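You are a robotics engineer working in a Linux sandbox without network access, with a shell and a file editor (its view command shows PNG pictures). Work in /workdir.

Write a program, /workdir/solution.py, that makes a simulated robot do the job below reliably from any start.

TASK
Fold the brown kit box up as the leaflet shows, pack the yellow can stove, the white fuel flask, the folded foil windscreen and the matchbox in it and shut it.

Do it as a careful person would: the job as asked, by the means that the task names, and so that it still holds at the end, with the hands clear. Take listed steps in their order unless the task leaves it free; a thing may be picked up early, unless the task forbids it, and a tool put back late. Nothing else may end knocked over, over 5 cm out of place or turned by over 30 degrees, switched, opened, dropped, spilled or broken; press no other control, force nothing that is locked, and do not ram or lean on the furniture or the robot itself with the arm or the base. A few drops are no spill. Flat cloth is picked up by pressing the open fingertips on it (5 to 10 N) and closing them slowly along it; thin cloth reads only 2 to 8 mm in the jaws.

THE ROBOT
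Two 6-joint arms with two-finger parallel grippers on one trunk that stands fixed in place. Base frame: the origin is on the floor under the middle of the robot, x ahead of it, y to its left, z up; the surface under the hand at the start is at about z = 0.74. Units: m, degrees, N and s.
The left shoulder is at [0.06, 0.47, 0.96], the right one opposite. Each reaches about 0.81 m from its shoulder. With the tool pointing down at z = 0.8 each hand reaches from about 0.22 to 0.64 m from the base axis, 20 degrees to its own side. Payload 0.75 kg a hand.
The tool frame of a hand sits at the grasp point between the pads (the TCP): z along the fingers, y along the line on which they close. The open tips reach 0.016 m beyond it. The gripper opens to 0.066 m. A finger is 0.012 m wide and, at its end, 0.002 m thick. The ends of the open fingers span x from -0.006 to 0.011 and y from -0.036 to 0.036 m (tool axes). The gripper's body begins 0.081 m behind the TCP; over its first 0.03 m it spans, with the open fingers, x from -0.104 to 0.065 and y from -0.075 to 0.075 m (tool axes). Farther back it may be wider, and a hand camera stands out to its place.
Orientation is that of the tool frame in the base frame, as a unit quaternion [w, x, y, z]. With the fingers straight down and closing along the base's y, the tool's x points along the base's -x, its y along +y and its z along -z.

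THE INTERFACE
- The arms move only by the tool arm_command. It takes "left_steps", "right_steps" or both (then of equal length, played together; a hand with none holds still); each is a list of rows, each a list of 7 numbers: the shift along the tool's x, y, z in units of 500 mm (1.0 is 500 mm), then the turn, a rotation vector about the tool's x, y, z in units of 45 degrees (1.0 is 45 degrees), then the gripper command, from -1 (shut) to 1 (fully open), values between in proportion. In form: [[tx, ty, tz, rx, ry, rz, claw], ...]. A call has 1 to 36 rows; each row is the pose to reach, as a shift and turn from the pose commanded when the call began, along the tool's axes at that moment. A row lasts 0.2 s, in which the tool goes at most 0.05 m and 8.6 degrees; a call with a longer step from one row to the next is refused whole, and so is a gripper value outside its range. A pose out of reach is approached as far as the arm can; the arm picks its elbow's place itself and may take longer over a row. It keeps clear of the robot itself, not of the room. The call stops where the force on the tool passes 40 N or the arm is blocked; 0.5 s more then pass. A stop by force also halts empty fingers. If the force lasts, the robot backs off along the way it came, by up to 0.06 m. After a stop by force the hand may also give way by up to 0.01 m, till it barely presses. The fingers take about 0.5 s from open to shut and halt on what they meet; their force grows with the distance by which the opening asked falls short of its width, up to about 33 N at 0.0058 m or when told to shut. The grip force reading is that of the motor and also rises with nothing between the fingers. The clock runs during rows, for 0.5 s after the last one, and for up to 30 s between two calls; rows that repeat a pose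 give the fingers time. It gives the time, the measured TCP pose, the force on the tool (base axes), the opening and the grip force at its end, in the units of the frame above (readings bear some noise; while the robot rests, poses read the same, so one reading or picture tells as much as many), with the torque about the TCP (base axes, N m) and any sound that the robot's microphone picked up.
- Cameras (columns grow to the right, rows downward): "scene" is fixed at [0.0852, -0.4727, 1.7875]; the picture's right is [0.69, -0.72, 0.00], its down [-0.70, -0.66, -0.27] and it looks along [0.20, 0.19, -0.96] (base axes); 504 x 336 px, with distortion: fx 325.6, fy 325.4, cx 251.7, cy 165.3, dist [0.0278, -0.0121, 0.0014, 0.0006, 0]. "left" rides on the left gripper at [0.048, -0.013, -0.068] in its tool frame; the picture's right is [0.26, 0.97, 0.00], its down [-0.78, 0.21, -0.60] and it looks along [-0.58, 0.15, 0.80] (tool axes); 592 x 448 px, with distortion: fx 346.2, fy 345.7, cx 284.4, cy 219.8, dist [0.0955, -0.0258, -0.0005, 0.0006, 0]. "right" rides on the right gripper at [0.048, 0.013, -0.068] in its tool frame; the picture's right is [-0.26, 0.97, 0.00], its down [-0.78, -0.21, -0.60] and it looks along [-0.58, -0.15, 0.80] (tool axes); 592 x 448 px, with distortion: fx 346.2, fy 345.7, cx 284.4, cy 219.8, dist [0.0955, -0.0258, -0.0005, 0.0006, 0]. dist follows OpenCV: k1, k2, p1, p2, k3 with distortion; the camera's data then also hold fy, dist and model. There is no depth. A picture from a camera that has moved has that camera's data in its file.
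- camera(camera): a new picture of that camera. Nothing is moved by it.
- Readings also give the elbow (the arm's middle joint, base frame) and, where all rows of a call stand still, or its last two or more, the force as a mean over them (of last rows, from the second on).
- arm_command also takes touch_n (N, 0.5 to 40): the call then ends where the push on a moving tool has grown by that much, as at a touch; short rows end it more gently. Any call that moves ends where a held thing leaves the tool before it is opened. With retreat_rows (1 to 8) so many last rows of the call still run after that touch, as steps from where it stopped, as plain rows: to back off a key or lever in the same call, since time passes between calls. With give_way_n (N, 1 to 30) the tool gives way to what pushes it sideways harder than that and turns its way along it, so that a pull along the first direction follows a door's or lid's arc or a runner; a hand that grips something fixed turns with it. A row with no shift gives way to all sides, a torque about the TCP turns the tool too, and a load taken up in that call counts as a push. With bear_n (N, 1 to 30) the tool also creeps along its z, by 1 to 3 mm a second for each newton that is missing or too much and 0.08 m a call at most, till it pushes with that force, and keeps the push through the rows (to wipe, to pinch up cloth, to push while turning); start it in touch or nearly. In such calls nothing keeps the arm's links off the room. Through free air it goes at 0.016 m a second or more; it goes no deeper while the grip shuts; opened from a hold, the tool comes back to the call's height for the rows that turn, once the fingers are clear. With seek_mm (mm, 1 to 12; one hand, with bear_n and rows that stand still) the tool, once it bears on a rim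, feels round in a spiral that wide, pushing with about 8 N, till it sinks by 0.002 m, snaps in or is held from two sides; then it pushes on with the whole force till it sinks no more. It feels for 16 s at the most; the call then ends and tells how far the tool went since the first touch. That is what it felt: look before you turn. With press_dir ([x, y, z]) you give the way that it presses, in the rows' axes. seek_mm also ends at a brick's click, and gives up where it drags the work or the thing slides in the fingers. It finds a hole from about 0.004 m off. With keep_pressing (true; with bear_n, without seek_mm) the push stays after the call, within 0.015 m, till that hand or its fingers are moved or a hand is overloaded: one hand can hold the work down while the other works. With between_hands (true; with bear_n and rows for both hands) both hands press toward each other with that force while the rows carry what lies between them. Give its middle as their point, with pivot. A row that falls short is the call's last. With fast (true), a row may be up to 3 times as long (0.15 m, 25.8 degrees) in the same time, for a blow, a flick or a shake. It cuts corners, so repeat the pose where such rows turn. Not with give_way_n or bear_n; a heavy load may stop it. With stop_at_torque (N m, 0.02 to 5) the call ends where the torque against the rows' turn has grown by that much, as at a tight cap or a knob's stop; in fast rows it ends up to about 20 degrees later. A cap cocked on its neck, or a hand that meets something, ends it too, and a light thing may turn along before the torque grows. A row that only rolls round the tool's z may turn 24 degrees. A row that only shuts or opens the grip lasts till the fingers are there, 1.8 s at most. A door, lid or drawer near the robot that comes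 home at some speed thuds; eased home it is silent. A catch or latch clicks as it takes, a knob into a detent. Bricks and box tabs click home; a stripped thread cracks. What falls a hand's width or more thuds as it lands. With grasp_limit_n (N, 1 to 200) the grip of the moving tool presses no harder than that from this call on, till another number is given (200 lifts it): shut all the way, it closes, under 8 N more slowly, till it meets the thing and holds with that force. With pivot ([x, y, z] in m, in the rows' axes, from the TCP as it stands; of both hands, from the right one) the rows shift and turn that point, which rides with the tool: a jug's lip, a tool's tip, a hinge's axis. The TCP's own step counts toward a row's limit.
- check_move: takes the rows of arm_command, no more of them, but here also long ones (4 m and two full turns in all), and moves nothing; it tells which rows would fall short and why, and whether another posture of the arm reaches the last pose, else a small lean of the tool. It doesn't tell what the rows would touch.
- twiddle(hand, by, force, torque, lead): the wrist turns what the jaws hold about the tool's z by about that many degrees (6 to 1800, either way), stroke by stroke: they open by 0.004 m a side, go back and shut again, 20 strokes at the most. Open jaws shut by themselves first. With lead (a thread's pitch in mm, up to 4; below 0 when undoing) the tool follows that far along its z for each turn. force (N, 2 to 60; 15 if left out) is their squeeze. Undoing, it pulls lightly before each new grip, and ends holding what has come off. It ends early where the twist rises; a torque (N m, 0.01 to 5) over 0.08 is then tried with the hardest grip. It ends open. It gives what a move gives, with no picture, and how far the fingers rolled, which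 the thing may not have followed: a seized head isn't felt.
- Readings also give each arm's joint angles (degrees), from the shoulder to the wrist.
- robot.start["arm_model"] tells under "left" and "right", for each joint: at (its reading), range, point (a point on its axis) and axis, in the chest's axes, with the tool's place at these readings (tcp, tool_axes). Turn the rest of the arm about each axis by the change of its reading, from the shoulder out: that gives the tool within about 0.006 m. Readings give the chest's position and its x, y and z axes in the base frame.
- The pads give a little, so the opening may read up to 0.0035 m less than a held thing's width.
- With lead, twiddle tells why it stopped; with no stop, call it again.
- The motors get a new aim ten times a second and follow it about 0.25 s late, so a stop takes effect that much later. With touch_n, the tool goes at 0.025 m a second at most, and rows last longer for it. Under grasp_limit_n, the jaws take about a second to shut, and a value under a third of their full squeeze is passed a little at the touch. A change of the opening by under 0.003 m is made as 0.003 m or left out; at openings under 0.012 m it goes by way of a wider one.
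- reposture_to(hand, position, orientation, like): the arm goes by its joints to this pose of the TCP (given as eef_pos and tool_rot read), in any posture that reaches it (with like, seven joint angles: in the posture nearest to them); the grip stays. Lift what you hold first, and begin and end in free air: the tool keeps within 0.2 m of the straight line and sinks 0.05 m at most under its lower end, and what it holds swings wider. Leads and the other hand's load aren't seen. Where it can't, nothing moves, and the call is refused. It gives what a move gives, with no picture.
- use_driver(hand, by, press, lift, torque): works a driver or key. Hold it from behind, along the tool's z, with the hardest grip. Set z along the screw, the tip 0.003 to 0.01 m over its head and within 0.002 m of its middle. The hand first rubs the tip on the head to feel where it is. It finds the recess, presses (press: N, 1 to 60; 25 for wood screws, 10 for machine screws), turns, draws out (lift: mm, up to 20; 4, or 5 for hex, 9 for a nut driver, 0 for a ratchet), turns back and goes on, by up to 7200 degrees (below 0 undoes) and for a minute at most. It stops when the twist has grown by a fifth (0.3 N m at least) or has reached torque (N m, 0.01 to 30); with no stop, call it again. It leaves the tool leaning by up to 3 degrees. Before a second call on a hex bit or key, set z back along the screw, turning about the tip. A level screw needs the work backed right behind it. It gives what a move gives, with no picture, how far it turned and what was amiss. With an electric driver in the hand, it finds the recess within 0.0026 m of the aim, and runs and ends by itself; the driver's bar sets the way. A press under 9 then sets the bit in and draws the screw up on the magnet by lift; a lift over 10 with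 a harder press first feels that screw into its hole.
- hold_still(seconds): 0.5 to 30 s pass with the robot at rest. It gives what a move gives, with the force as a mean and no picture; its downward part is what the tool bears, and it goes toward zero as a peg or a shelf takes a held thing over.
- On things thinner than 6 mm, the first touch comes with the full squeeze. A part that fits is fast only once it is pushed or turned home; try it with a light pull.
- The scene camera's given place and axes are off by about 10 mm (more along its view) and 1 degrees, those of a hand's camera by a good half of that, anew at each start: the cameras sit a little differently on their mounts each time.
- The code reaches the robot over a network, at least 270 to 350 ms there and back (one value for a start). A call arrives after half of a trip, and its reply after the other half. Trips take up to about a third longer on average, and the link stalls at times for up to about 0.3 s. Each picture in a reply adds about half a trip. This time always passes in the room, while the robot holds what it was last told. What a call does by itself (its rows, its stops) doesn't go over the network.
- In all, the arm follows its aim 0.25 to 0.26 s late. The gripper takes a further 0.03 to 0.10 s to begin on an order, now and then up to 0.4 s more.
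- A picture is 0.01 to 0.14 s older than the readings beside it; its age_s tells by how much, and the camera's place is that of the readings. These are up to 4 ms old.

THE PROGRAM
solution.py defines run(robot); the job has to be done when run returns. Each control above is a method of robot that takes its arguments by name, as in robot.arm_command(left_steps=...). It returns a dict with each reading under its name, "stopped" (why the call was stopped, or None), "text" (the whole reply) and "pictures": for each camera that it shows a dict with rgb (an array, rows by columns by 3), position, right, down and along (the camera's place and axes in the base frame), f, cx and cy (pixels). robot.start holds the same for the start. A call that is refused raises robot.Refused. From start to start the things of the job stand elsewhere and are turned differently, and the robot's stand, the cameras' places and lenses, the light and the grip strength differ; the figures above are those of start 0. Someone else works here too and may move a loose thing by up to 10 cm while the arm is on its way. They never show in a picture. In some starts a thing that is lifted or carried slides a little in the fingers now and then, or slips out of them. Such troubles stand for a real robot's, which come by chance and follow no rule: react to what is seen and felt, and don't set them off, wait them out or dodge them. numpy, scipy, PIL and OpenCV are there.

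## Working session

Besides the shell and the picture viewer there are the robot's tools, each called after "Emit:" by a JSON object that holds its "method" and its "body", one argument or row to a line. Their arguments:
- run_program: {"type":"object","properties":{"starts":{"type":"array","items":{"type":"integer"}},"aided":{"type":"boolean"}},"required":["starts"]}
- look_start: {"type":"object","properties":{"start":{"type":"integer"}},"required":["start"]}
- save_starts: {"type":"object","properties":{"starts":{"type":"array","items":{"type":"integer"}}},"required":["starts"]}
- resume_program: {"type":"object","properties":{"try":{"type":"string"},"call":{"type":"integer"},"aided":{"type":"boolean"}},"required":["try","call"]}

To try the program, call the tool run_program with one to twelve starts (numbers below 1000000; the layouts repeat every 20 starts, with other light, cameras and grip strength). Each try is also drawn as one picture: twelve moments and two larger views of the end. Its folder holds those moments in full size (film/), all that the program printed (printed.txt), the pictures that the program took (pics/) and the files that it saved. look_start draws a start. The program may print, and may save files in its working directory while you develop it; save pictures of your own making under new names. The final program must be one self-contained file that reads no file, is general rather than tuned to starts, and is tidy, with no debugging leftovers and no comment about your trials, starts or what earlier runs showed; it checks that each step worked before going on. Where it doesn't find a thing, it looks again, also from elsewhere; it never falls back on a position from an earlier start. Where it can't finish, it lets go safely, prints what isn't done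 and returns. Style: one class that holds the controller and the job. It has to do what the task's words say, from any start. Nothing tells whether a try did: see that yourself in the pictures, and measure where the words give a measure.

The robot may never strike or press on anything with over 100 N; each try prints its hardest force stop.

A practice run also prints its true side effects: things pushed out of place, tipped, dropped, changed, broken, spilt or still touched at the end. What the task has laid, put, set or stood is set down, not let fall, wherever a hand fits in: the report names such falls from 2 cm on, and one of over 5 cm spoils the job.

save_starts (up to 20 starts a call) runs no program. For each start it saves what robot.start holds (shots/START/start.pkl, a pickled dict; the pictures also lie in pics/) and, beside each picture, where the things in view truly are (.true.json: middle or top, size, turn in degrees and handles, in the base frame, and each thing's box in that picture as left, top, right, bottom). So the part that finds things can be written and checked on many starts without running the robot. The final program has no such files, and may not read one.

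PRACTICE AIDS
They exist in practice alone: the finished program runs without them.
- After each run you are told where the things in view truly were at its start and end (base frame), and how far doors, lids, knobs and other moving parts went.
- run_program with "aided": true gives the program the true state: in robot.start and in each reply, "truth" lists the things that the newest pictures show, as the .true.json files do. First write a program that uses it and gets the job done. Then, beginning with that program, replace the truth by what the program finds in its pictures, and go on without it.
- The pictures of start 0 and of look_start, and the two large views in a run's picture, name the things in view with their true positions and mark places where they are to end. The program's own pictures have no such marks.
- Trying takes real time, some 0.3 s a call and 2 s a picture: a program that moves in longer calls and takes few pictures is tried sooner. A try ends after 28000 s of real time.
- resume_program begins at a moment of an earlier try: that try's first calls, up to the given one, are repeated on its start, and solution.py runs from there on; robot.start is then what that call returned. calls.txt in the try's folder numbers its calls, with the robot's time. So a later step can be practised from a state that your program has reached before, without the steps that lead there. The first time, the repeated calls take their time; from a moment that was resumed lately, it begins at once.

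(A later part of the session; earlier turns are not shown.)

```bash
cd /workdir; ls; ls src
```

```text
dev.py
e1.py
e2.py
e3.py
e4.py
e5.py
e6.py
e7.py
e8.py
last.sh
lay.py
mk.sh
pics
runs
shots
show.py
sim.py
solution.py
src
start0
t2.py
t3.py
t_track.py
v
x_hg.py
x_kin.py
x_lib.py
d_log.py
p0_head.py
p1_motion.py
p4_fold.py
```

```bash
cd /workdir; cat src/p0_head.py src/p1_motion.py
```

```text
"""Fold a roll-end mailer box, pack four goods in it and shut it."""
import cv2
import numpy as np
from scipy.ndimage import gaussian_filter1d
from scipy.spatial.transform import Rotation

# ---- arms: waist, shoulder, elbow, forearm roll, wrist pitch, tool roll (degrees)
HANDS = ('left', 'right')
SHOULDER = {'left': np.array([.06, .47, .96]), 'right': np.array([.06, -.47, .96])}
MIRROR = {'left': np.array([-1, 1, 1, -1, 1, -1]), 'right': np.ones(6)}
UPPER, FORE, HAND = np.hypot(.06, .3), .3, .1998
BEND = np.degrees(np.arctan2(.06, .3))
Q_LOW = np.array([-170, -95, 24, -168, -100, -168])
Q_HIGH = np.array([170, 67, 172, 168, 122, 168])
FRICTION = np.array([.2, .52, .5, .14, .15, .3])     # how far each joint trails its command
STIFFNESS = np.array([1.4, 4.5, 4., .4, .8, .3])     # N m per degree
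OPEN, TIP = .066, .0165
TABLE, CARD = .74, .003
WORK_PLACE = np.array([.415, -.385, TABLE])
MAX_TILT, PIN, GRIP = 42, 14, 10
DOWN = np.diag([-1., 1., -1.])
X, Y, Z = np.eye(3)


def rot(axis, degrees):
    c, s = np.cos(np.radians(degrees)), np.sin(np.radians(degrees))
    x, y, z = axis
    k = np.array([[0, -z, y], [z, 0, -x], [-y, x, 0]])
    return np.eye(3) + s * k + (1 - c) * k @ k


def from_rotvec(v):
    return Rotation.from_rotvec(v).as_matrix()


def to_rotvec(m):
    return Rotation.from_matrix(m).as_rotvec()


def unit(v):
    return np.asarray(v, float) / np.linalg.norm(v)


def tool_frame(along, closing):
    """Tool axes from the direction of the fingers and the line on which they close."""
    z = unit(along)
    y = unit(closing - z * np.dot(closing, z))
    return np.array([np.cross(y, z), y, z]).T


def links(hand, q):
    """Tool pose, and a point and the axis of each joint."""
    a = rot(Z, q[0])
    elbow = SHOULDER[hand] + a @ rot(Y, q[1]) @ [.06, 0, .3]
    b = a @ rot(Y, q[1] + q[2] - 90)
    wrist = elbow + b[:, 0] * FORE
    c = b @ rot(X, q[3]) @ rot(Y, q[4])
    axes = c @ rot(X, q[5]) @ rot(Y, 90)
    return (wrist + axes[:, 2] * HAND, axes,
            np.array([SHOULDER[hand], SHOULDER[hand], elbow, wrist, wrist, wrist]),
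            np.array([a[:, 2], a[:, 1], a[:, 1], b[:, 0], c[:, 1], c[:, 0]]))


def forward(hand, q):
    return links(hand, q)[:2]


def inverse(hand, p, axes, near=None):
    """Joint angles for a tool pose; a pose beyond reach shows as a straight elbow."""
    w = p - axes[:, 2] * HAND - SHOULDER[hand]
    d = np.clip(np.linalg.norm(w), .02, UPPER + FORE - 1e-5)
    waist = np.degrees(np.arctan2(w[1], w[0]))
    inner = np.degrees(np.arccos((UPPER ** 2 + FORE ** 2 - d * d) / (2 * UPPER * FORE)))
    lift = np.degrees(np.arccos((UPPER ** 2 + d * d - FORE ** 2) / (2 * UPPER * d)))
    shoulder = 90 - np.degrees(np.arctan2(w[2], np.hypot(w[0], w[1]))) - lift - BEND
    elbow = 180 - inner + BEND
    m = (rot(Z, waist) @ rot(Y, shoulder + elbow - 90)).T @ axes @ rot(Y, -90)
    wrist = np.degrees([np.arctan2(m[1, 0], -m[2, 0]), np.arccos(np.clip(m[0, 0], -1, 1)),
                        np.arctan2(m[0, 1], m[0, 2])])
    if near is not None:
        both = np.array([wrist, wrist * [1, -1, 1] + [180, 0, 180]])
        both = (both - near[3:] + 180) % 360 - 180 + near[3:]
        wrist = both[np.abs(both - near[3:]).sum(1).argmin()]
    return np.array([waist, shoulder, elbow, *wrist])


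def joint_margin(q):
    return np.minimum(q - Q_LOW, Q_HIGH - q).min(-1)


def gravity_sag(hand, q):
    """How far the joints hang below their command."""
    _, axes, points, joint_axes = links(hand, q)
    masses = [((points[1] + points[2]) / 2, .8, 1), ((points[2] + points[3]) / 2, .9, 2),
              (points[3] + axes[:, 2] * .09, .9, 5)]
    torque = np.array([sum(joint_axes[j] @ np.cross(c - points[j], -9.8 * m * Z)
                           for c, m, last in masses if j <= last) for j in range(6)])
    return torque * [0, .08, .15, .7, .25, 0]


class Trouble(Exception):
    """A step did not work."""


class KitBoxPacker:
    def __init__(self, robot):
        self.robot = robot
        self.reply = robot.start
        self.offset = {h: np.zeros(6) for h in HANDS}    # true joint angles less their readings
        self.command, self.target, self.lag, self.trim, self.push, self.opening = {}, {}, {}, {}, {}, {}
        for hand in HANDS:
            self.resync(hand)
            self.opening[hand] = OPEN

    # ------------------------------------------------------------------ motion
    def read_pose(self, hand):
        w, x, y, z = self.reply[hand + '_tool_rot']
        return np.array(self.reply[hand + '_eef_pos']), Rotation.from_quat([x, y, z, w]).as_matrix()

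    def read_joints(self, hand):
        coarse = np.delete(self.reply[hand + '_joint angles'], 2) * MIRROR[hand]
        return inverse(hand, self.read_pose(hand)[0], forward(hand, coarse)[1], coarse)

    def pose(self, hand):
        """Where the tool truly is."""
        return forward(hand, self.read_joints(hand) + self.offset[hand])

    def aim(self, hand):
        """Where the tool was last sent."""
        return forward(hand, self.target[hand] + self.offset[hand])

    def resync(self, hand):
        self.command[hand] = self.read_pose(hand)
        self.target[hand] = self.read_joints(hand)
        self.lag[hand], self.trim[hand], self.push[hand] = np.zeros(6), np.zeros(6), np.zeros(3)

    def reposture(self, hand, q):
        """Go to a posture by the robot's own joint move, which also fixes the commanded pose."""
        p, axes = forward(hand, q)
        x, y, z, w = Rotation.from_matrix(axes).as_quat()
        self.reply = self.robot.reposture_to(hand=hand, position=list(p), orientation=[w, x, y, z],
                                             like=list(np.insert(q * MIRROR[hand], 2, 0)))
        self.resync(hand)
        self.command[hand] = p, axes

    def line(self, hand, way, step, turn):
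        """Rows (joints, opening, push) through the poses of way; None keeps a value."""
        (p0, r0), q = self.aim(hand), self.target[hand] + self.offset[hand]
        opening, push0, rows = self.opening[hand], self.push[hand], []
        for point in way:
            p, r, wide, push = (*point, None, None, None)[:4]
            p, r = p0 if p is None else np.asarray(p, float), r0 if r is None else r
            opening = opening if wide is None else wide
            push = push0 if push is None else np.asarray(push, float)
            v = to_rotvec(r0.T @ r)
            n = int(max(np.linalg.norm(p - p0) / step, np.degrees(np.linalg.norm(v)) / turn,
                        np.linalg.norm(push - push0) / 4)) + 1
            for s in np.arange(1, n + 1) / n:
                q = inverse(hand, p0 + s * (p - p0), r0 @ from_rotvec(s * v), q)
                rows.append((q - self.offset[hand], opening, push0 + s * (push - push0)))
            p0, r0, push0 = p, r, push
        return rows

    def commanded(self, hand, q, push):
        """The pose to command so that the joints come to rest at q and the tips push as asked."""
        self.lag[hand] = np.clip(self.lag[hand] + 4 * (q - self.target[hand]), -FRICTION, FRICTION)
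        self.target[hand], self.push[hand] = q, push
        p, axes, points, joint_axes = links(hand, q)
        torque = (joint_axes * np.cross(p + axes[:, 2] * TIP - points, push)).sum(1)
        return forward(hand, q + self.lag[hand] + self.trim[hand] - gravity_sag(hand, q) + torque / STIFFNESS)

    def play(self, rows, **options):
        """Send rows (a list for each hand); returns why the robot stopped early, or None."""
        count = max(map(len, rows.values()))
        queue = {}
        for hand, own in rows.items():
            if min(joint_margin(q) for q, _, _ in own) < -4:
                raise Trouble(f'a move is beyond the reach of the {hand} arm')
            own = own + own[-1:] * (count - len(own))
            queue[hand] = [(*self.commanded(hand, q, push), wide) for q, wide, push in own]
        queue = self.subdivide(queue)
        while next(iter(queue.values())):
            steps, last = {}, {}
            for hand, poses in queue.items():
                p0, r0 = self.command[hand]
                steps[hand] = [[*(r0.T @ (p - p0) / .5), *np.degrees(to_rotvec(r0.T @ r)) / 45,
                                float(np.clip(2 * wide / OPEN - 1, -1, 1))] for p, r, wide in poses[:36]]
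            n = min(next((i for i, row in enumerate(own) if np.linalg.norm(row[3:6]) > 3.6), 36)
                    for own in steps.values())
            self.reply = self.robot.arm_command(**{h + '_steps': own[:n] for h, own in steps.items()}, **options)
            for hand, poses in queue.items():
                *self.command[hand], self.opening[hand] = poses[:n][-1]
                del poses[:n]
            short = next((f'{key}: {self.reply[key]}' for key in self.reply if 'out of reach' in key), None)
            if self.reply['stopped'] or short:
                for hand in queue:
                    self.resync(hand)
                return self.reply['stopped'] or short
        return None

    def subdivide(self, queue):
        """Split the rows that are longer than the robot takes."""
        out = {hand: [] for hand in queue}
        before = {hand: self.command[hand] for hand in queue}
        for row in zip(*queue.values()):
            steps = {hand: (p - before[hand][0], to_rotvec(before[hand][1].T @ r), wide)
                     for hand, (p, r, wide) in zip(queue, row)}
            n = 1 + int(max(max(np.linalg.norm(d) / .048, np.linalg.norm(v) / .146) for d, v, _ in steps.values()))
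            for hand, (d, v, wide) in steps.items():
                p0, r0 = before[hand]
                out[hand] += [(p0 + d * s, r0 @ from_rotvec(v * s), wide) for s in np.arange(1, n + 1) / n]
                before[hand] = out[hand][-1][:2]
        return out

    def move(self, hand, *way, step=.02, turn=6, rest=0, **options):
        rows = self.line(hand, way, step, turn)
        return self.play({hand: rows + rows[-1:] * rest}, **options)

    def swing(self, hand, p, axes, opening=None):
        """Go to a pose along a straight line in joint space."""
        q0, q1 = self.target[hand], inverse(hand, np.asarray(p, float), axes) - self.offset[hand]
        p0, r0 = forward(hand, q0)
        n = 1 + int(max(np.abs(q1 - q0).max() / 7, np.linalg.norm(p - p0) / .04))
        wide = self.opening[hand] if opening is None else opening
        return self.play({hand: [(q0 + (q1 - q0) * s, wide, np.zeros(3)) for s in np.arange(1, n + 1) / n]})

    def settle(self, hand, tolerance=.001, tries=3):
        """In free air, work off what the tool is left off its aim by the joints' friction."""
        for _ in range(tries):
            miss = self.target[hand] - self.read_joints(hand)
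            if np.linalg.norm(self.aim(hand)[0] - self.pose(hand)[0]) < tolerance:
                break
            off = np.abs(miss) > .04
            turned = off & (miss * self.lag[hand] < 0)
            self.trim[hand] += np.where(off & ~turned, miss, 0)
            self.lag[hand] = np.where(off, np.sign(miss) * FRICTION, self.lag[hand])
            self.move(hand, (None,), rest=1)
```

```bash
cd /workdir; cat src/p4_fold.py src/d_log.py x_hg.py e7.py; cat mk.sh last.sh
```

```text
    # ------------------------------------------------------------------ folding
    def at(self, x, y, z):
        """A point of the box, z above the table."""
        return self.origin + self.axes @ [x, y, z]

    def best_turn(self, poses):
        """Of the two ways to turn the hand about its fingers, the one that suits the joints through poses."""
        options = []
        for flip in (np.eye(3), rot(Z, 180)):
            q, margin = None, np.inf
            for p, r in poses:
                q = inverse('right', p, r @ flip, q)
                margin = min(margin, joint_margin(q))
            roll = inverse('right', poses[0][0], poses[0][1] @ flip)[5] - self.target['right'][5]
            options.append((min(margin, 25) - abs(roll) / 50, flip))
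        return max(options, key=lambda option: option[0])[1]

    def go_over(self, p, axes, opening, height=.12):
        """Bring the right hand over a place, clear of the box on its way."""
        now, r = self.aim('right')
        if now[2] < TABLE + height - .005:
            self.move('right', ([*now[:2], TABLE + height], r), step=.03)
        self.swing('right', [*p[:2], max(p[2], TABLE + height)], axes, opening)

    def press(self, p, axes, force):
        """Set the tips down and bear on them; returns how much higher than aimed they came to rest."""
        self.move('right', (p + Z * .004, axes))
        self.move('right', (p, axes, None, -Z * 4), step=.003, rest=1)
        rise = self.pose('right')[0][2] - p[2]
        self.move('right', (p + Z * rise, axes, None, -Z * force), rest=1)
        return self.pose('right')[0][2] - p[2]

    def slide_blank(self):
        for _ in range(4):
            shift, turn = WORK_PLACE - self.origin, -np.degrees(to_rotvec(self.axes)[2])
            if np.linalg.norm(shift) < .012 and abs(turn) < 3:
                return
            spot = np.array([0, -.05, CARD + TIP])
            p, r = self.at(*spot), self.axes @ DOWN
            self.go_over(p, r, OPEN)
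            rise = self.press(p, r, 12)
            goal = WORK_PLACE + spot + Z * rise
            self.move('right', (goal + unit(shift) * .012, rot(Z, turn) @ r), step=.012, turn=3, rest=1)
            self.say('slid')
            self.move('right', (self.pose('right')[0], None, None, np.zeros(3)), (goal + Z * .1,))
            self.locate()

    def pinch_pose(self, tilt, wide, height=0.):
        """The tool across the crease in work, its inner tip on the pin, leaning inward by tilt."""
        lean = rot(np.cross(self.outward, Z), tilt)
        return (self.pin + Z * height + lean @ (self.outward * wide / 2 + Z * TIP),
                lean @ tool_frame(-Z, self.outward) @ self.turn)

    def level_tips(self):
        """Bear on the outer tip beside a flat panel with the inner one a hair above the card; returns that tilt."""
        about = np.cross(self.outward, Z)
        self.pin[2] += self.press(*self.pinch_pose(-4.5, OPEN), PIN) - .002
        first = self.reply['right_wrist_torque'] @ about
        for tilt in np.arange(-3.9, 1, .6):
            self.move('right', self.pinch_pose(tilt, OPEN), rest=1)
            if first - self.reply['right_wrist_torque'] @ about > .45:
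                break
        self.move('right', self.pinch_pose(tilt - .8, OPEN), rest=1)
        return tilt - .8

    def stroke(self, length, inside, angle, goal):
        """Pin the card so far inside the crease, catch the panel's edge and swing it up.

        Returns the angle reached, or None if the edge was lost."""
        def span(degrees, tilt):
            """The opening at which the outer finger meets the panel."""
            a, t = np.radians([degrees, tilt])
            if degrees - tilt < 90:
                return inside * np.cos(t) + length * np.cos(a - t) + CARD / 2 * np.sin(a - t)
            return (inside * np.sin(a) + CARD * (.5 - .5 * np.cos(a))) / np.sin(a - t)

        flat = angle < 4
        if flat:
            tilt = self.level_tips()
        else:
            tilt = 0
            self.pin[2] += self.press(*self.pinch_pose(0, OPEN), PIN)
        wide = span(angle, tilt)
        self.move('right', (*self.pinch_pose(tilt, wide), wide - .006), grasp_limit_n=GRIP, rest=3)
        self.say(f' caught {wide*1e3:.0f} in {inside*1e3:.0f} at {angle:.0f} tilt {tilt:.1f}')
        way = [(0, t, wide) for t in np.arange(tilt + .5, .5, .5)] if flat else []
        steepest = min(MAX_TILT, np.degrees(np.arcsin(min(.55 * length / inside, 1))))
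        goal = min(goal, 90 + steepest + np.degrees(np.arcsin(min((inside * np.cos(np.radians(steepest)) - CARD) / length, 1))))
        up_the_finger = length * np.sin(np.radians(angle))
        for degrees in np.linspace(angle, goal, int((goal - angle) / 5) + 2)[1:]:
            x, z = inside + length * np.cos(np.radians(degrees)), length * np.sin(np.radians(degrees))
            rolling = np.degrees(np.arctan2(z, x) - np.arcsin(min(up_the_finger / np.hypot(x, z), 1)))
            if rolling > steepest and degrees - steepest < 52:
                break
            tilt = min(max(tilt, rolling if degrees - tilt < 60 else 0, degrees - 65), steepest)
            way.append((degrees, tilt, span(degrees, tilt)))
        for part in np.array_split(way, 1 if flat else (len(way) + 7) // 8):
            rows = [(*self.pinch_pose(t, w), w - (.011 if flat else .006 if a - t < 55 else .003)) for a, t, w in part]
            self.move('right', *rows, turn=8, rest=1, grasp_limit_n=GRIP if part[-1][0] < 110 else 20)
            angle, tilt, wide = part[-1]
            self.say(f' to {angle:.0f} tilt {tilt:.0f} w {wide*1e3:.0f}')
        caught = self.reply['right_finger_force'] > 3
        if caught:
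            self.reply = self.robot.hold_still(seconds=2 if flat else 8)
        wide = self.reply['right_width']
        self.move('right', *[(*self.pinch_pose(tilt * (1 - s), w), w, -Z * 6)
                             for s, w in zip(np.linspace(0, 1, 9), np.linspace(wide, OPEN, 9))][1:], turn=8)
        self.move('right', (*self.pinch_pose(0, OPEN, .005), None, np.zeros(3)))
        self.say(' released')
        return angle if caught else None

    def fold_up(self, name, crease, outward, length, goal, first=30, slack=12):
        """Fold the panel of that length up from the crease to the goal angle, stroke by stroke."""
        for _ in range(4):
            self.locate()
            angle = self.angle(name)
            self.outward, self.turn = self.axes @ outward, np.eye(3)
            hinge = self.at(*crease, CARD)
            inside = .006 if angle < 4 else OPEN - .012 - length * np.cos(np.radians(angle))
            self.pin = hinge - self.outward * inside
            self.turn = self.best_turn([self.pinch_pose(t, .05) for t in range(0, MAX_TILT + 1, 6)])
            self.go_over(*self.pinch_pose(0, OPEN), OPEN)
            self.move('right', self.pinch_pose(-4.5 if angle < 4 else 0, OPEN, .006))
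            while True:
                if angle >= 4:
                    further = min(OPEN - .003 - length * np.cos(np.radians(angle)), .05) - inside
                    inside += further
                    self.pin -= self.outward * further
                reached = self.stroke(length, inside, angle, first if angle < 4 else goal)
                if reached is None:
                    break
                if reached > goal - 6:
                    return
                angle = .64 * (reached - slack)

    def fold_ear(self, side, end):
        self.locate()
        lean = rot(Y, side * (90 - self.angle('SL' if side > 0 else 'SR')))
        hinge = self.at(side * .0965, end * .0935, CARD / 2)

        def pose(degrees, height=.027):
            r = self.axes @ lean @ rot(Z, side * end * degrees)
            return hinge + r @ [0, end * .035, height + TIP], r @ tool_frame(-Z, X) @ turn

        turn = np.eye(3)
        turn = self.best_turn([pose(a) for a in range(0, 136, 15)])
        self.go_over(*pose(0, .08), .04)
        self.move('right', pose(0, .08), pose(0))
        self.move('right', (None, None, 0), grasp_limit_n=20, rest=2)
        self.move('right', *[pose(a) for a in np.linspace(0, 135, 19)], turn=8, rest=1)
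        self.say(' ear folded')
        self.reply = self.robot.hold_still(seconds=8)
        self.move('right', *[pose(a) for a in np.linspace(135, 85, 8)], turn=8)
        self.move('right', (None, None, .03), rest=1)
        self.move('right', pose(85, .08))
        self.say(' ear released')
import pickle
SHORT={'front wall':'F','wall top':'T','inner wall':'I','right side':'SR','left side':'SL','right front ear':'eRF','left front ear':'eLF','right back ear':'eRB','left back ear':'eLB','back wall':'B','lid':'L','left lid wing':'wL','right lid wing':'wR','lid flap':'fl'}
class Spy:
    def __init__(s,robot):
        s.r=robot; s.start=robot.start; s.Refused=robot.Refused; s.log=[dict(robot.start,call='start',n=0)]; s.th={}; s.shown={}; s.out=open('out.txt','w'); s.note(robot.start); s.owner=None
    def note(s,o):
        s.last=o
        for t in o.get('truth') or []: s.th[t['name']]=t
    def __getattr__(s,name):
        f=getattr(s.r,name)
        def g(**k):
            o=f(**k); s.note(o); s.log.append(dict(o,call=name,n=len(s.log),args={a:b for a,b in k.items() if not a.endswith('steps')},snap=s.owner.snap() if s.owner else None)); return o
        return g
    def angles(s):
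        return ' '.join(f"{SHORT[t['name'][14:]]}={t['now']:.0f}" for t in sorted(s.last.get('truth') or [],key=lambda t:list(SHORT).index(t['name'][14:]) if t['name'][14:] in SHORT else 0) if 'now' in t and t['name'][14:] in SHORT and abs(t['now'])>1.4 and (abs(t['now']-s.shown.get(t['name'],0))>1.2 and not s.shown.update({t['name']:t['now']})))
class Dev(KitBoxPacker):
    def snap(s): return dict(target=dict(s.target),command=dict(s.command),offset=dict(s.offset))
    def tbox(s):
        t=s.robot.th['brown kit box']; return np.array([*t['centre'][:2],.74]),rot(Z,t['yaw']-180)
    def say(s,tag='',h='right'):
        o=s.reply; t=s.robot.th.get('brown kit box',dict(centre=[0]*3,yaw=0,tilt=0)); e=(s.pose(h)[0]-s.aim(h)[0])*1e3
        ex=[f'{k}:{v}' for k,v in o.items() if k not in s.robot.start and 'allow a turn' not in k and 'mean' not in k and 'so far' not in k]
        f=lambda v,n=0:'['+' '.join(f'{a:.{n}f}' for a in v)+']'
        print(f"#{len(s.robot.log)-1} {tag} t{o['t']:.0f} {h[0]} e{f(e,1)} F{f(o[h+'_contact_force'])} w{o[h+'_width']*1e3:.1f}/{o[h+'_finger_force']:.0f} box{f(np.array(t['centre'])*1e3)}{(t['yaw'])%360-180:.0f}/{t['tilt']}",s.robot.angles(),o['stopped'] or '',*ex,file=s.robot.out,flush=True)
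    def locate(s):
        s.pic('scene','right'); s.origin,s.axes=s.tbox()
    def angle(s,name):
        return sum(s.robot.th['brown kit box '+k]['now'] for k,v in SHORT.items() if v in name.split('+'))
    def pic(s,*cams):
        for c in cams: s.robot.camera(camera=c)
def run(robot):
    spy=Spy(robot); c=Dev(spy); spy.owner=c
    try: job(c)
    finally: pickle.dump(spy.log,open('log.pkl','wb'))
class Hg:
    """hinge helper: H point, n outward, a axis"""
    def __init__(s,c,H,n,flip=1):
        o,B=c.tbox(); s.H=o+B@np.array(H); s.n=B@np.array(n,float); s.a=np.cross(s.n,Z); s.R0=tool_frame(-Z,flip*s.n)
    def tip(s,d,z,phi,off):   # the point 'off' outward of the tool axis at the tips goes to (d,z) from the hinge
        Q=rot(s.a,phi); R=Q@s.R0
        return s.H+s.n*d+Z*z-Q@(s.n*off-Z*TIP),R
    def pol(s,th,r,phi,off): return s.tip(r*np.cos(np.radians(th)),r*np.sin(np.radians(th)),phi,off)
    def face(s,th,r): return s.pol(th,r,th-90,0)
def arc(f,a,b): return [f(t) for t in np.linspace(a,b,int(abs(b-a)/5)+2)]
OFF={17:([1.66,.04,-.31,-3.89,.5,1.74],[-.28,1.23,-1.24,1.26,1.06,.57]),6:([-.93,-.26,-.09,1.64,1.38,-1.55],[.07,.25,.12,-.29,-1.56,.28]),12:([-.63,-.25,-.04,1.13,.16,-1.5],[-.73,.72,-.21,1.32,-1.22,-1.5])}
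def known(c,n): c.offset['right'],c.offset['left']=map(np.array,OFF[n])
def job(c):
    known(c,17); h='right'
    c.reposture(h,inverse(h,np.array([.36,-.40,.95]),DOWN)); c.locate()
    c.slide_blank()
    c.fold_up('SL',(.0965,.04),X,.0525,150)
    c.fold_up('SR',(-.0965,.04),-X,.0525,150)
    for side,end in((1,1),(1,-1),(-1,-1),(-1,1)): c.fold_ear(side,end)
    c.go_over(c.at(0,0,.2),DOWN,OPEN); c.pic('right','scene'); c.say('end')
#!/bin/bash
cd /workdir; cat src/p[0-8]*.py src/d_log.py x_hg.py $1 > solution.py; python3 -c "import ast;ast.parse(open('solution.py').read())"
#!/bin/bash
cd /workdir; n=$(ls runs | tail -1 | cut -c1-3); for d in runs/${n}_*; do echo == $d; cat $d/out.txt; done
```

Emit:
{"method": "run_program", "body": {
  "starts": [17],
  "aided": true
}}

```text
start 17: the program crashed; ended at 230 s after 139 calls; force stops 1, the hardest at 46 N; side effects: none; picture: runs/018_start17/film.png
truly, at the start (base frame, m): brown kit box middle [0.409, -0.329, 0.741], turned -179.0 degrees; yellow can stove middle [0.402, -0.044, 0.772], turned 110.0 degrees; brown kit box inside top [0.409, -0.331, 0.743], turned -179.0 degrees; white fuel flask middle [0.473, 0.025, 0.761], turned 110.0 degrees; folded foil windscreen middle [0.553, 0.054, 0.758], turned 110.0 degrees; matchbox middle [0.373, 0.036, 0.757], turned -160.0 degrees; brown kit box front wall middle [0.407, -0.206, 0.741], turned to -0.0 degrees (shut 90.0, open 0.0); brown kit box wall top middle [0.406, -0.176, 0.741], turned to -0.0 degrees (shut 90.0, open 0.0); brown kit box right side middle [0.286, -0.331, 0.741], turned to 0.0 degrees (shut 90.0, open 0.0); brown kit box inner wall middle [0.405, -0.146, 0.741], turned to -0.0 degrees (shut 90.0, open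 0.0); brown kit box right front ear middle [0.284, -0.209, 0.741], turned to -0.0 degrees (shut 90.0, open 0.0); brown kit box left side middle [0.532, -0.326, 0.741], turned to 0.0 degrees (shut 90.0, open 0.0); brown kit box left front ear middle [0.53, -0.204, 0.741], turned to -0.0 degrees (shut 90.0, open 0.0); brown kit box back wall middle [0.412, -0.452, 0.741], turned to -0.0 degrees (shut 90.0, open 0.0); brown kit box right back ear middle [0.289, -0.454, 0.741], turned to 0.0 degrees (shut 90.0, open 0.0); brown kit box left back ear middle [0.535, -0.449, 0.741], turned to 0.0 degrees (shut 90.0, open 0.0)
truly, at the end (base frame, m): brown kit box middle [0.405, -0.391, 0.742], turned -180.0 degrees; yellow can stove middle [0.402, -0.044, 0.772], turned 110.0 degrees; brown kit box inside top [0.405, -0.393, 0.743], turned -180.0 degrees; white fuel flask middle [0.473, 0.025, 0.761], turned 110.0 degrees; folded foil windscreen middle [0.553, 0.054, 0.758], turned 110.0 degrees; matchbox middle [0.373, 0.036, 0.757], turned -160.0 degrees; brown kit box right side middle [0.305, -0.391, 0.768], turned to 83.0 degrees (shut 90.0, open 0.0); brown kit box right front ear middle [0.305, -0.269, 0.768], turned to 0.3 degrees (shut 90.0, open 0.0); brown kit box front wall middle [0.404, -0.268, 0.742], turned to 0.0 degrees (shut 90.0, open 0.0); brown kit box right back ear middle [0.306, -0.514, 0.768], turned to 0.2 degrees (shut 90.0, open 0.0); brown kit box wall top middle [0.404, -0.238, 0.742], turned to -0.0 degrees (shut 90.0, open 0.0); brown kit box inner wall middle [0.404, -0.208, 0.742], turned to -0.0 degrees (shut 90.0, open 0.0); brown kit box back wall middle [0.405, -0.514, 0.742], turned to -0.0 degrees (shut 90.0, open 0.0); brown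 kit box left side middle [0.528, -0.39, 0.742], turned to 0.0 degrees (shut 90.0, open 0.0); brown kit box left front ear middle [0.527, -0.268, 0.742], turned to 0.1 degrees (shut 90.0, open 0.0); brown kit box left back ear middle [0.528, -0.513, 0.742], turned to 0.0 degrees (shut 90.0, open 0.0)
truly, parts that move: brown kit box front wall turns from 90 (shut) to 0 (open) degrees: -0 at the start, -0 to 0.1 on the way, 0 at the end; brown kit box wall top turns from 90 (shut) to 0 (open) degrees: -0 at the start, -0 to -0 on the way, -0 at the end; brown kit box right side turns from 90 (shut) to 0 (open) degrees: 0 at the start, 0 to 140.1 on the way, 83 at the end; brown kit box inner wall turns from 90 (shut) to 0 (open) degrees: -0 at the start, -0 to -0 on the way, -0 at the end; brown kit box right front ear turns from 90 (shut) to 0 (open) degrees: -0 at the start, -11.3 to 0.3 on the way, 0.3 at the end; brown kit box left side turns from 90 (shut) to 0 (open) degrees: 0 at the start, 0 to 0.3 on the way, 0 at the end; brown kit box left front ear turns from 90 (shut) to 0 (open) degrees: -0 at the start, -0 to 0.1 on the way, 0.1 at the end; brown kit box back wall turns from 90 (shut) to 0 (open) degrees: -0 at the start, -0 to -0 on the way, -0 at the end
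Traceback (most recent call last):
  File "solution.py", line 428, in run
    try: job(c)
         ~~~^^^
  File "solution.py", line 448, in job
    for side,end in((1,1),(1,-1),(-1,-1),(-1,1)): c.fold_ear(side,end)
                                                  ~~~~~~~~~~^^^^^^^^^^
  File "solution.py", line 386, in fold_ear
    self.go_over(*pose(0, .08), .04)
    ~~~~~~~~~~~~^^^^^^^^^^^^^^^^^^^^
  File "solution.py", line 262, in go_over
    self.swing('right', [*p[:2], max(p[2], TABLE + height)], axes, opening)
    ~~~~~~~~~~^^^^^^^^^^^^^^^^^^^^^^^^^^^^^^^^^^^^^^^^^^^^^^^^^^^^^^^^^^^^^
  File "solution.py", line 225, in swing
    return self.play({hand: [(q0 + (q1 - q0) * s, wide, np.zeros(3)) for s in np.arange(1, n + 1) / n]})
           ~~~~~~~~~^^^^^^^^^^^^^^^^^^^^^^^^^^^^^^^^^^^^^^^^^^^^^^^^^^^^^^^^^^^^^^^^^^^^^^^^^^^^^^^^^^^^
  File "solution.py", line 178, in play
    raise Trouble(f'a move is beyond the reach of the {hand} arm')
<run_path>.Trouble: a move is beyond the reach of the right arm
```

```bash
cd /workdir; ./last.sh; cat show.py dev.py
```

```text
== runs/018_start17
#8 slid t11 r e[-3.3 11.3 -0.3] F[-0 6 11] w65.1/0 box[414 -370 742]1/0  
#16 slid t23 r e[-2.4 9.4 -0.1] F[3 7 10] w65.3/0 box[415 -383 741]1/0  
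#31  caught 58 in 6 at 0 tilt -3.5 t44 r e[0.3 0.8 0.1] F[9 2 12] w54.7/8 box[414 -384 741]1/0  
#32  to 30 tilt 27 w 58 t48 r e[-2.3 -0.5 -2.9] F[8 4 10] w46.7/0 box[412 -385 741]1/0  
#34  released t52 r e[-2.0 0.2 -5.2] F[0 0 -5] w63.9/0 box[411 -385 742]1/0  
#47  caught 58 in 6 at 0 tilt -3.5 t70 r e[1.2 0.3 0.5] F[7 2 12] w53.1/6 box[410 -385 742]1/0  
#48  to 30 tilt 27 w 58 t73 r e[-2.1 -1.5 -2.5] F[8 2 8] w46.7/0 box[407 -386 742]1/0  
#50  released t78 r e[-0.9 -0.1 -3.2] F[-2 -0 -3] w63.7/0 box[406 -386 742]1/0  
#63  caught 58 in 6 at 0 tilt -3.5 t95 r e[2.2 0.3 0.4] F[12 3 11] w52.2/0 box[406 -386 742]1/0  
#64  to 30 tilt 27 w 58 t99 r e[-2.7 -3.7 -2.9] F[7 2 8] w46.9/0 box[399 -387 742]1/0  
#66  released t103 r e[-1.3 0.3 -4.8] F[-1 1 -4] w63.9/0 box[398 -387 742]1/0  
#79  caught 58 in 6 at 0 tilt -3.5 t120 r e[1.1 0.1 0.3] F[11 2 10] w52.9/4 box[397 -387 742]1/0  
#80  to 30 tilt 27 w 58 t124 r e[-2.5 -4.1 -3.0] F[8 2 7] w46.5/0 box[392 -388 742]1/0  
#82  released t128 r e[-1.2 0.0 -4.1] F[-2 -0 -4] w66.0/0 box[390 -388 742]1/0  
#96  caught 59 in 6 at 0 tilt -2.9 t148 r e[-2.8 -2.1 0.1] F[-10 -3 20] w56.1/10 box[389 -388 742]1/0  
#97  to 30 tilt 27 w 58 t153 r e[-2.5 -1.8 0.4] F[-15 -5 22] w54.7/9 box[389 -388 741]1/0 SR=32 
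#100  released t160 r e[-0.8 -1.8 0.2] F[2 -2 -6] w64.6/0 box[395 -388 742]1/0 SR=14 
#104  caught 63 in 12 at 12 tilt 0.0 t166 r e[2.4 0.8 -0.1] F[-0 1 13] w58.2/6 box[394 -387 741]1/0  
#105  to 36 tilt 20 w 62 t168 r e[2.1 0.4 -0.3] F[-10 -3 19] w56.6/1 box[394 -387 741]1/0 SR=36 
#106  to 60 tilt 40 w 59 t171 r e[1.2 0.2 -0.5] F[-13 -3 23] w51.7/1 box[396 -388 741]1/0 SR=57 
#108  released t175 r e[-1.3 -1.5 0.4] F[2 -2 -7] w66.0/0 box[398 -389 742]0/0 SR=28 
#117  caught 64 in 17 at 28 tilt 0.0 t186 r e[1.4 1.2 0.3] F[-4 -0 14] w62.3/8 box[398 -389 741]0/0  
#118  to 58 tilt 22 w 59 t189 r e[1.6 1.2 0.6] F[-9 -2 18] w55.4/7 box[398 -389 741]0/0 SR=59 
#119  to 82 tilt 40 w 53 t191 r e[2.3 0.9 -0.2] F[-10 -1 23] w45.5/0 box[398 -389 741]0/0 SR=87 
#121  released t195 r e[0.0 -1.5 0.6] F[4 0 -6] w66.0/0 box[400 -390 742]0/0 SR=43 
#130  caught 64 in 25 at 43 tilt 0.0 t206 r e[2.3 -0.2 -0.2] F[-3 -2 12] w58.4/2 box[400 -390 741]0/0 SR=46 
#131  to 82 tilt 20 w 49 t209 r e[0.4 0.0 0.2] F[-11 -2 19] w45.8/0 box[400 -390 741]0/0 SR=80 
#132  to 115 tilt 42 w 35 t211 r e[1.0 -0.0 0.3] F[-13 -1 25] w29.9/0 box[400 -390 741]0/0 SR=115 
#133  to 149 tilt 42 w 16 t214 r e[-1.0 0.1 1.5] F[-13 -1 28] w13.8/6 box[400 -390 741]0/0 SR=140 eRF=-10 
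#136  released t227 r e[0.2 -0.8 0.2] F[4 -0 -5] w66.0/0 box[405 -391 742]0/0 SR=83 
import sys,glob
from dev import *
def load(run=None):
    d=sorted(glob.glob('runs/*'))[-1] if run is None else sorted(glob.glob(f'runs/{run}*'))[0]
    return pickle.load(open(d+'/log.pkl','rb'))
if __name__=='__main__':
    a=sys.argv[1:]; L=load(None if a[0]=='-' else a[0]); sc=float(a[1]); n=int(a[2]); sel=[int(i) for i in a[3:]]
    ims=[]
    for o in L[1:]:
        for c,p in (o.get('pictures') or {}).items():
            if sel and o['n'] not in sel: continue
            im=(p['rgb'][::-1,::-1] if c!='scene' else cv2.resize(p['rgb'],(592,395))).copy(); cv2.putText(im,f"{o['n']}{c[0]}",(5,30),0,1,(0,255,0),2); ims.append(im)
    save(grid(ims,n),scale=sc)
import numpy as np, cv2, pickle, json
from PIL import Image
from scipy.spatial.transform import Rotation as Rot
def Rz(a): return Rot.from_euler('z',a,degrees=True).as_matrix()
def proj(pic,P,R=None,p=None):
    if R is None: R=np.array([pic['right'],pic['down'],pic['along']]).T; p=np.array(pic['position'])
    c=(P-p)@R; x=c[...,0]/c[...,2]; y=c[...,1]/c[...,2]
    k1,k2,p1,p2,k3=pic['dist']; r2=x*x+y*y; d=1+k1*r2+k2*r2*r2
    u=pic['f']*(x*d+2*p1*x*y+p2*(r2+2*x*x))+pic['cx']; v=pic['fy']*(y*d+p1*(r2+2*y*y)+2*p2*x*y)+pic['cy']
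    bad=(c[...,2]<.01)|(r2>1.6)
    return np.stack([np.where(bad,-1e4,u),np.where(bad,-1e4,v)],-1)
def ortho(pic,c,yaw,xr=(-.2,.2),yr=(-.42,.26),res=.0005,z=.743,R=None,p=None):
    ys=np.arange(yr[1],yr[0],-res); xs=np.arange(xr[1],xr[0],-res)
    Y,X=np.meshgrid(ys,xs); P=np.stack([X,Y,0*X],-1)@Rz(yaw).T+[c[0],c[1],z]
    uv=proj(pic,P,R,p).astype(np.float32)
    return cv2.remap(pic['rgb'],uv[...,0],uv[...,1],cv2.INTER_CUBIC)
def grid(ims,n):
    h=max(i.shape[0] for i in ims); w=max(i.shape[1] for i in ims)
    out=np.zeros((h*((len(ims)+n-1)//n),w*n,3),np.uint8)
    for k,i in enumerate(ims): out[k//n*h:k//n*h+i.shape[0],k%n*w:k%n*w+i.shape[1]]=i[...,:3]
    return out
def save(im,name='v/a.png',scale=1):
    if scale!=1: im=cv2.resize(im,None,fx=scale,fy=scale,interpolation=cv2.INTER_AREA if scale<1 else cv2.INTER_CUBIC)
    Image.fromarray(im).save(name)
```

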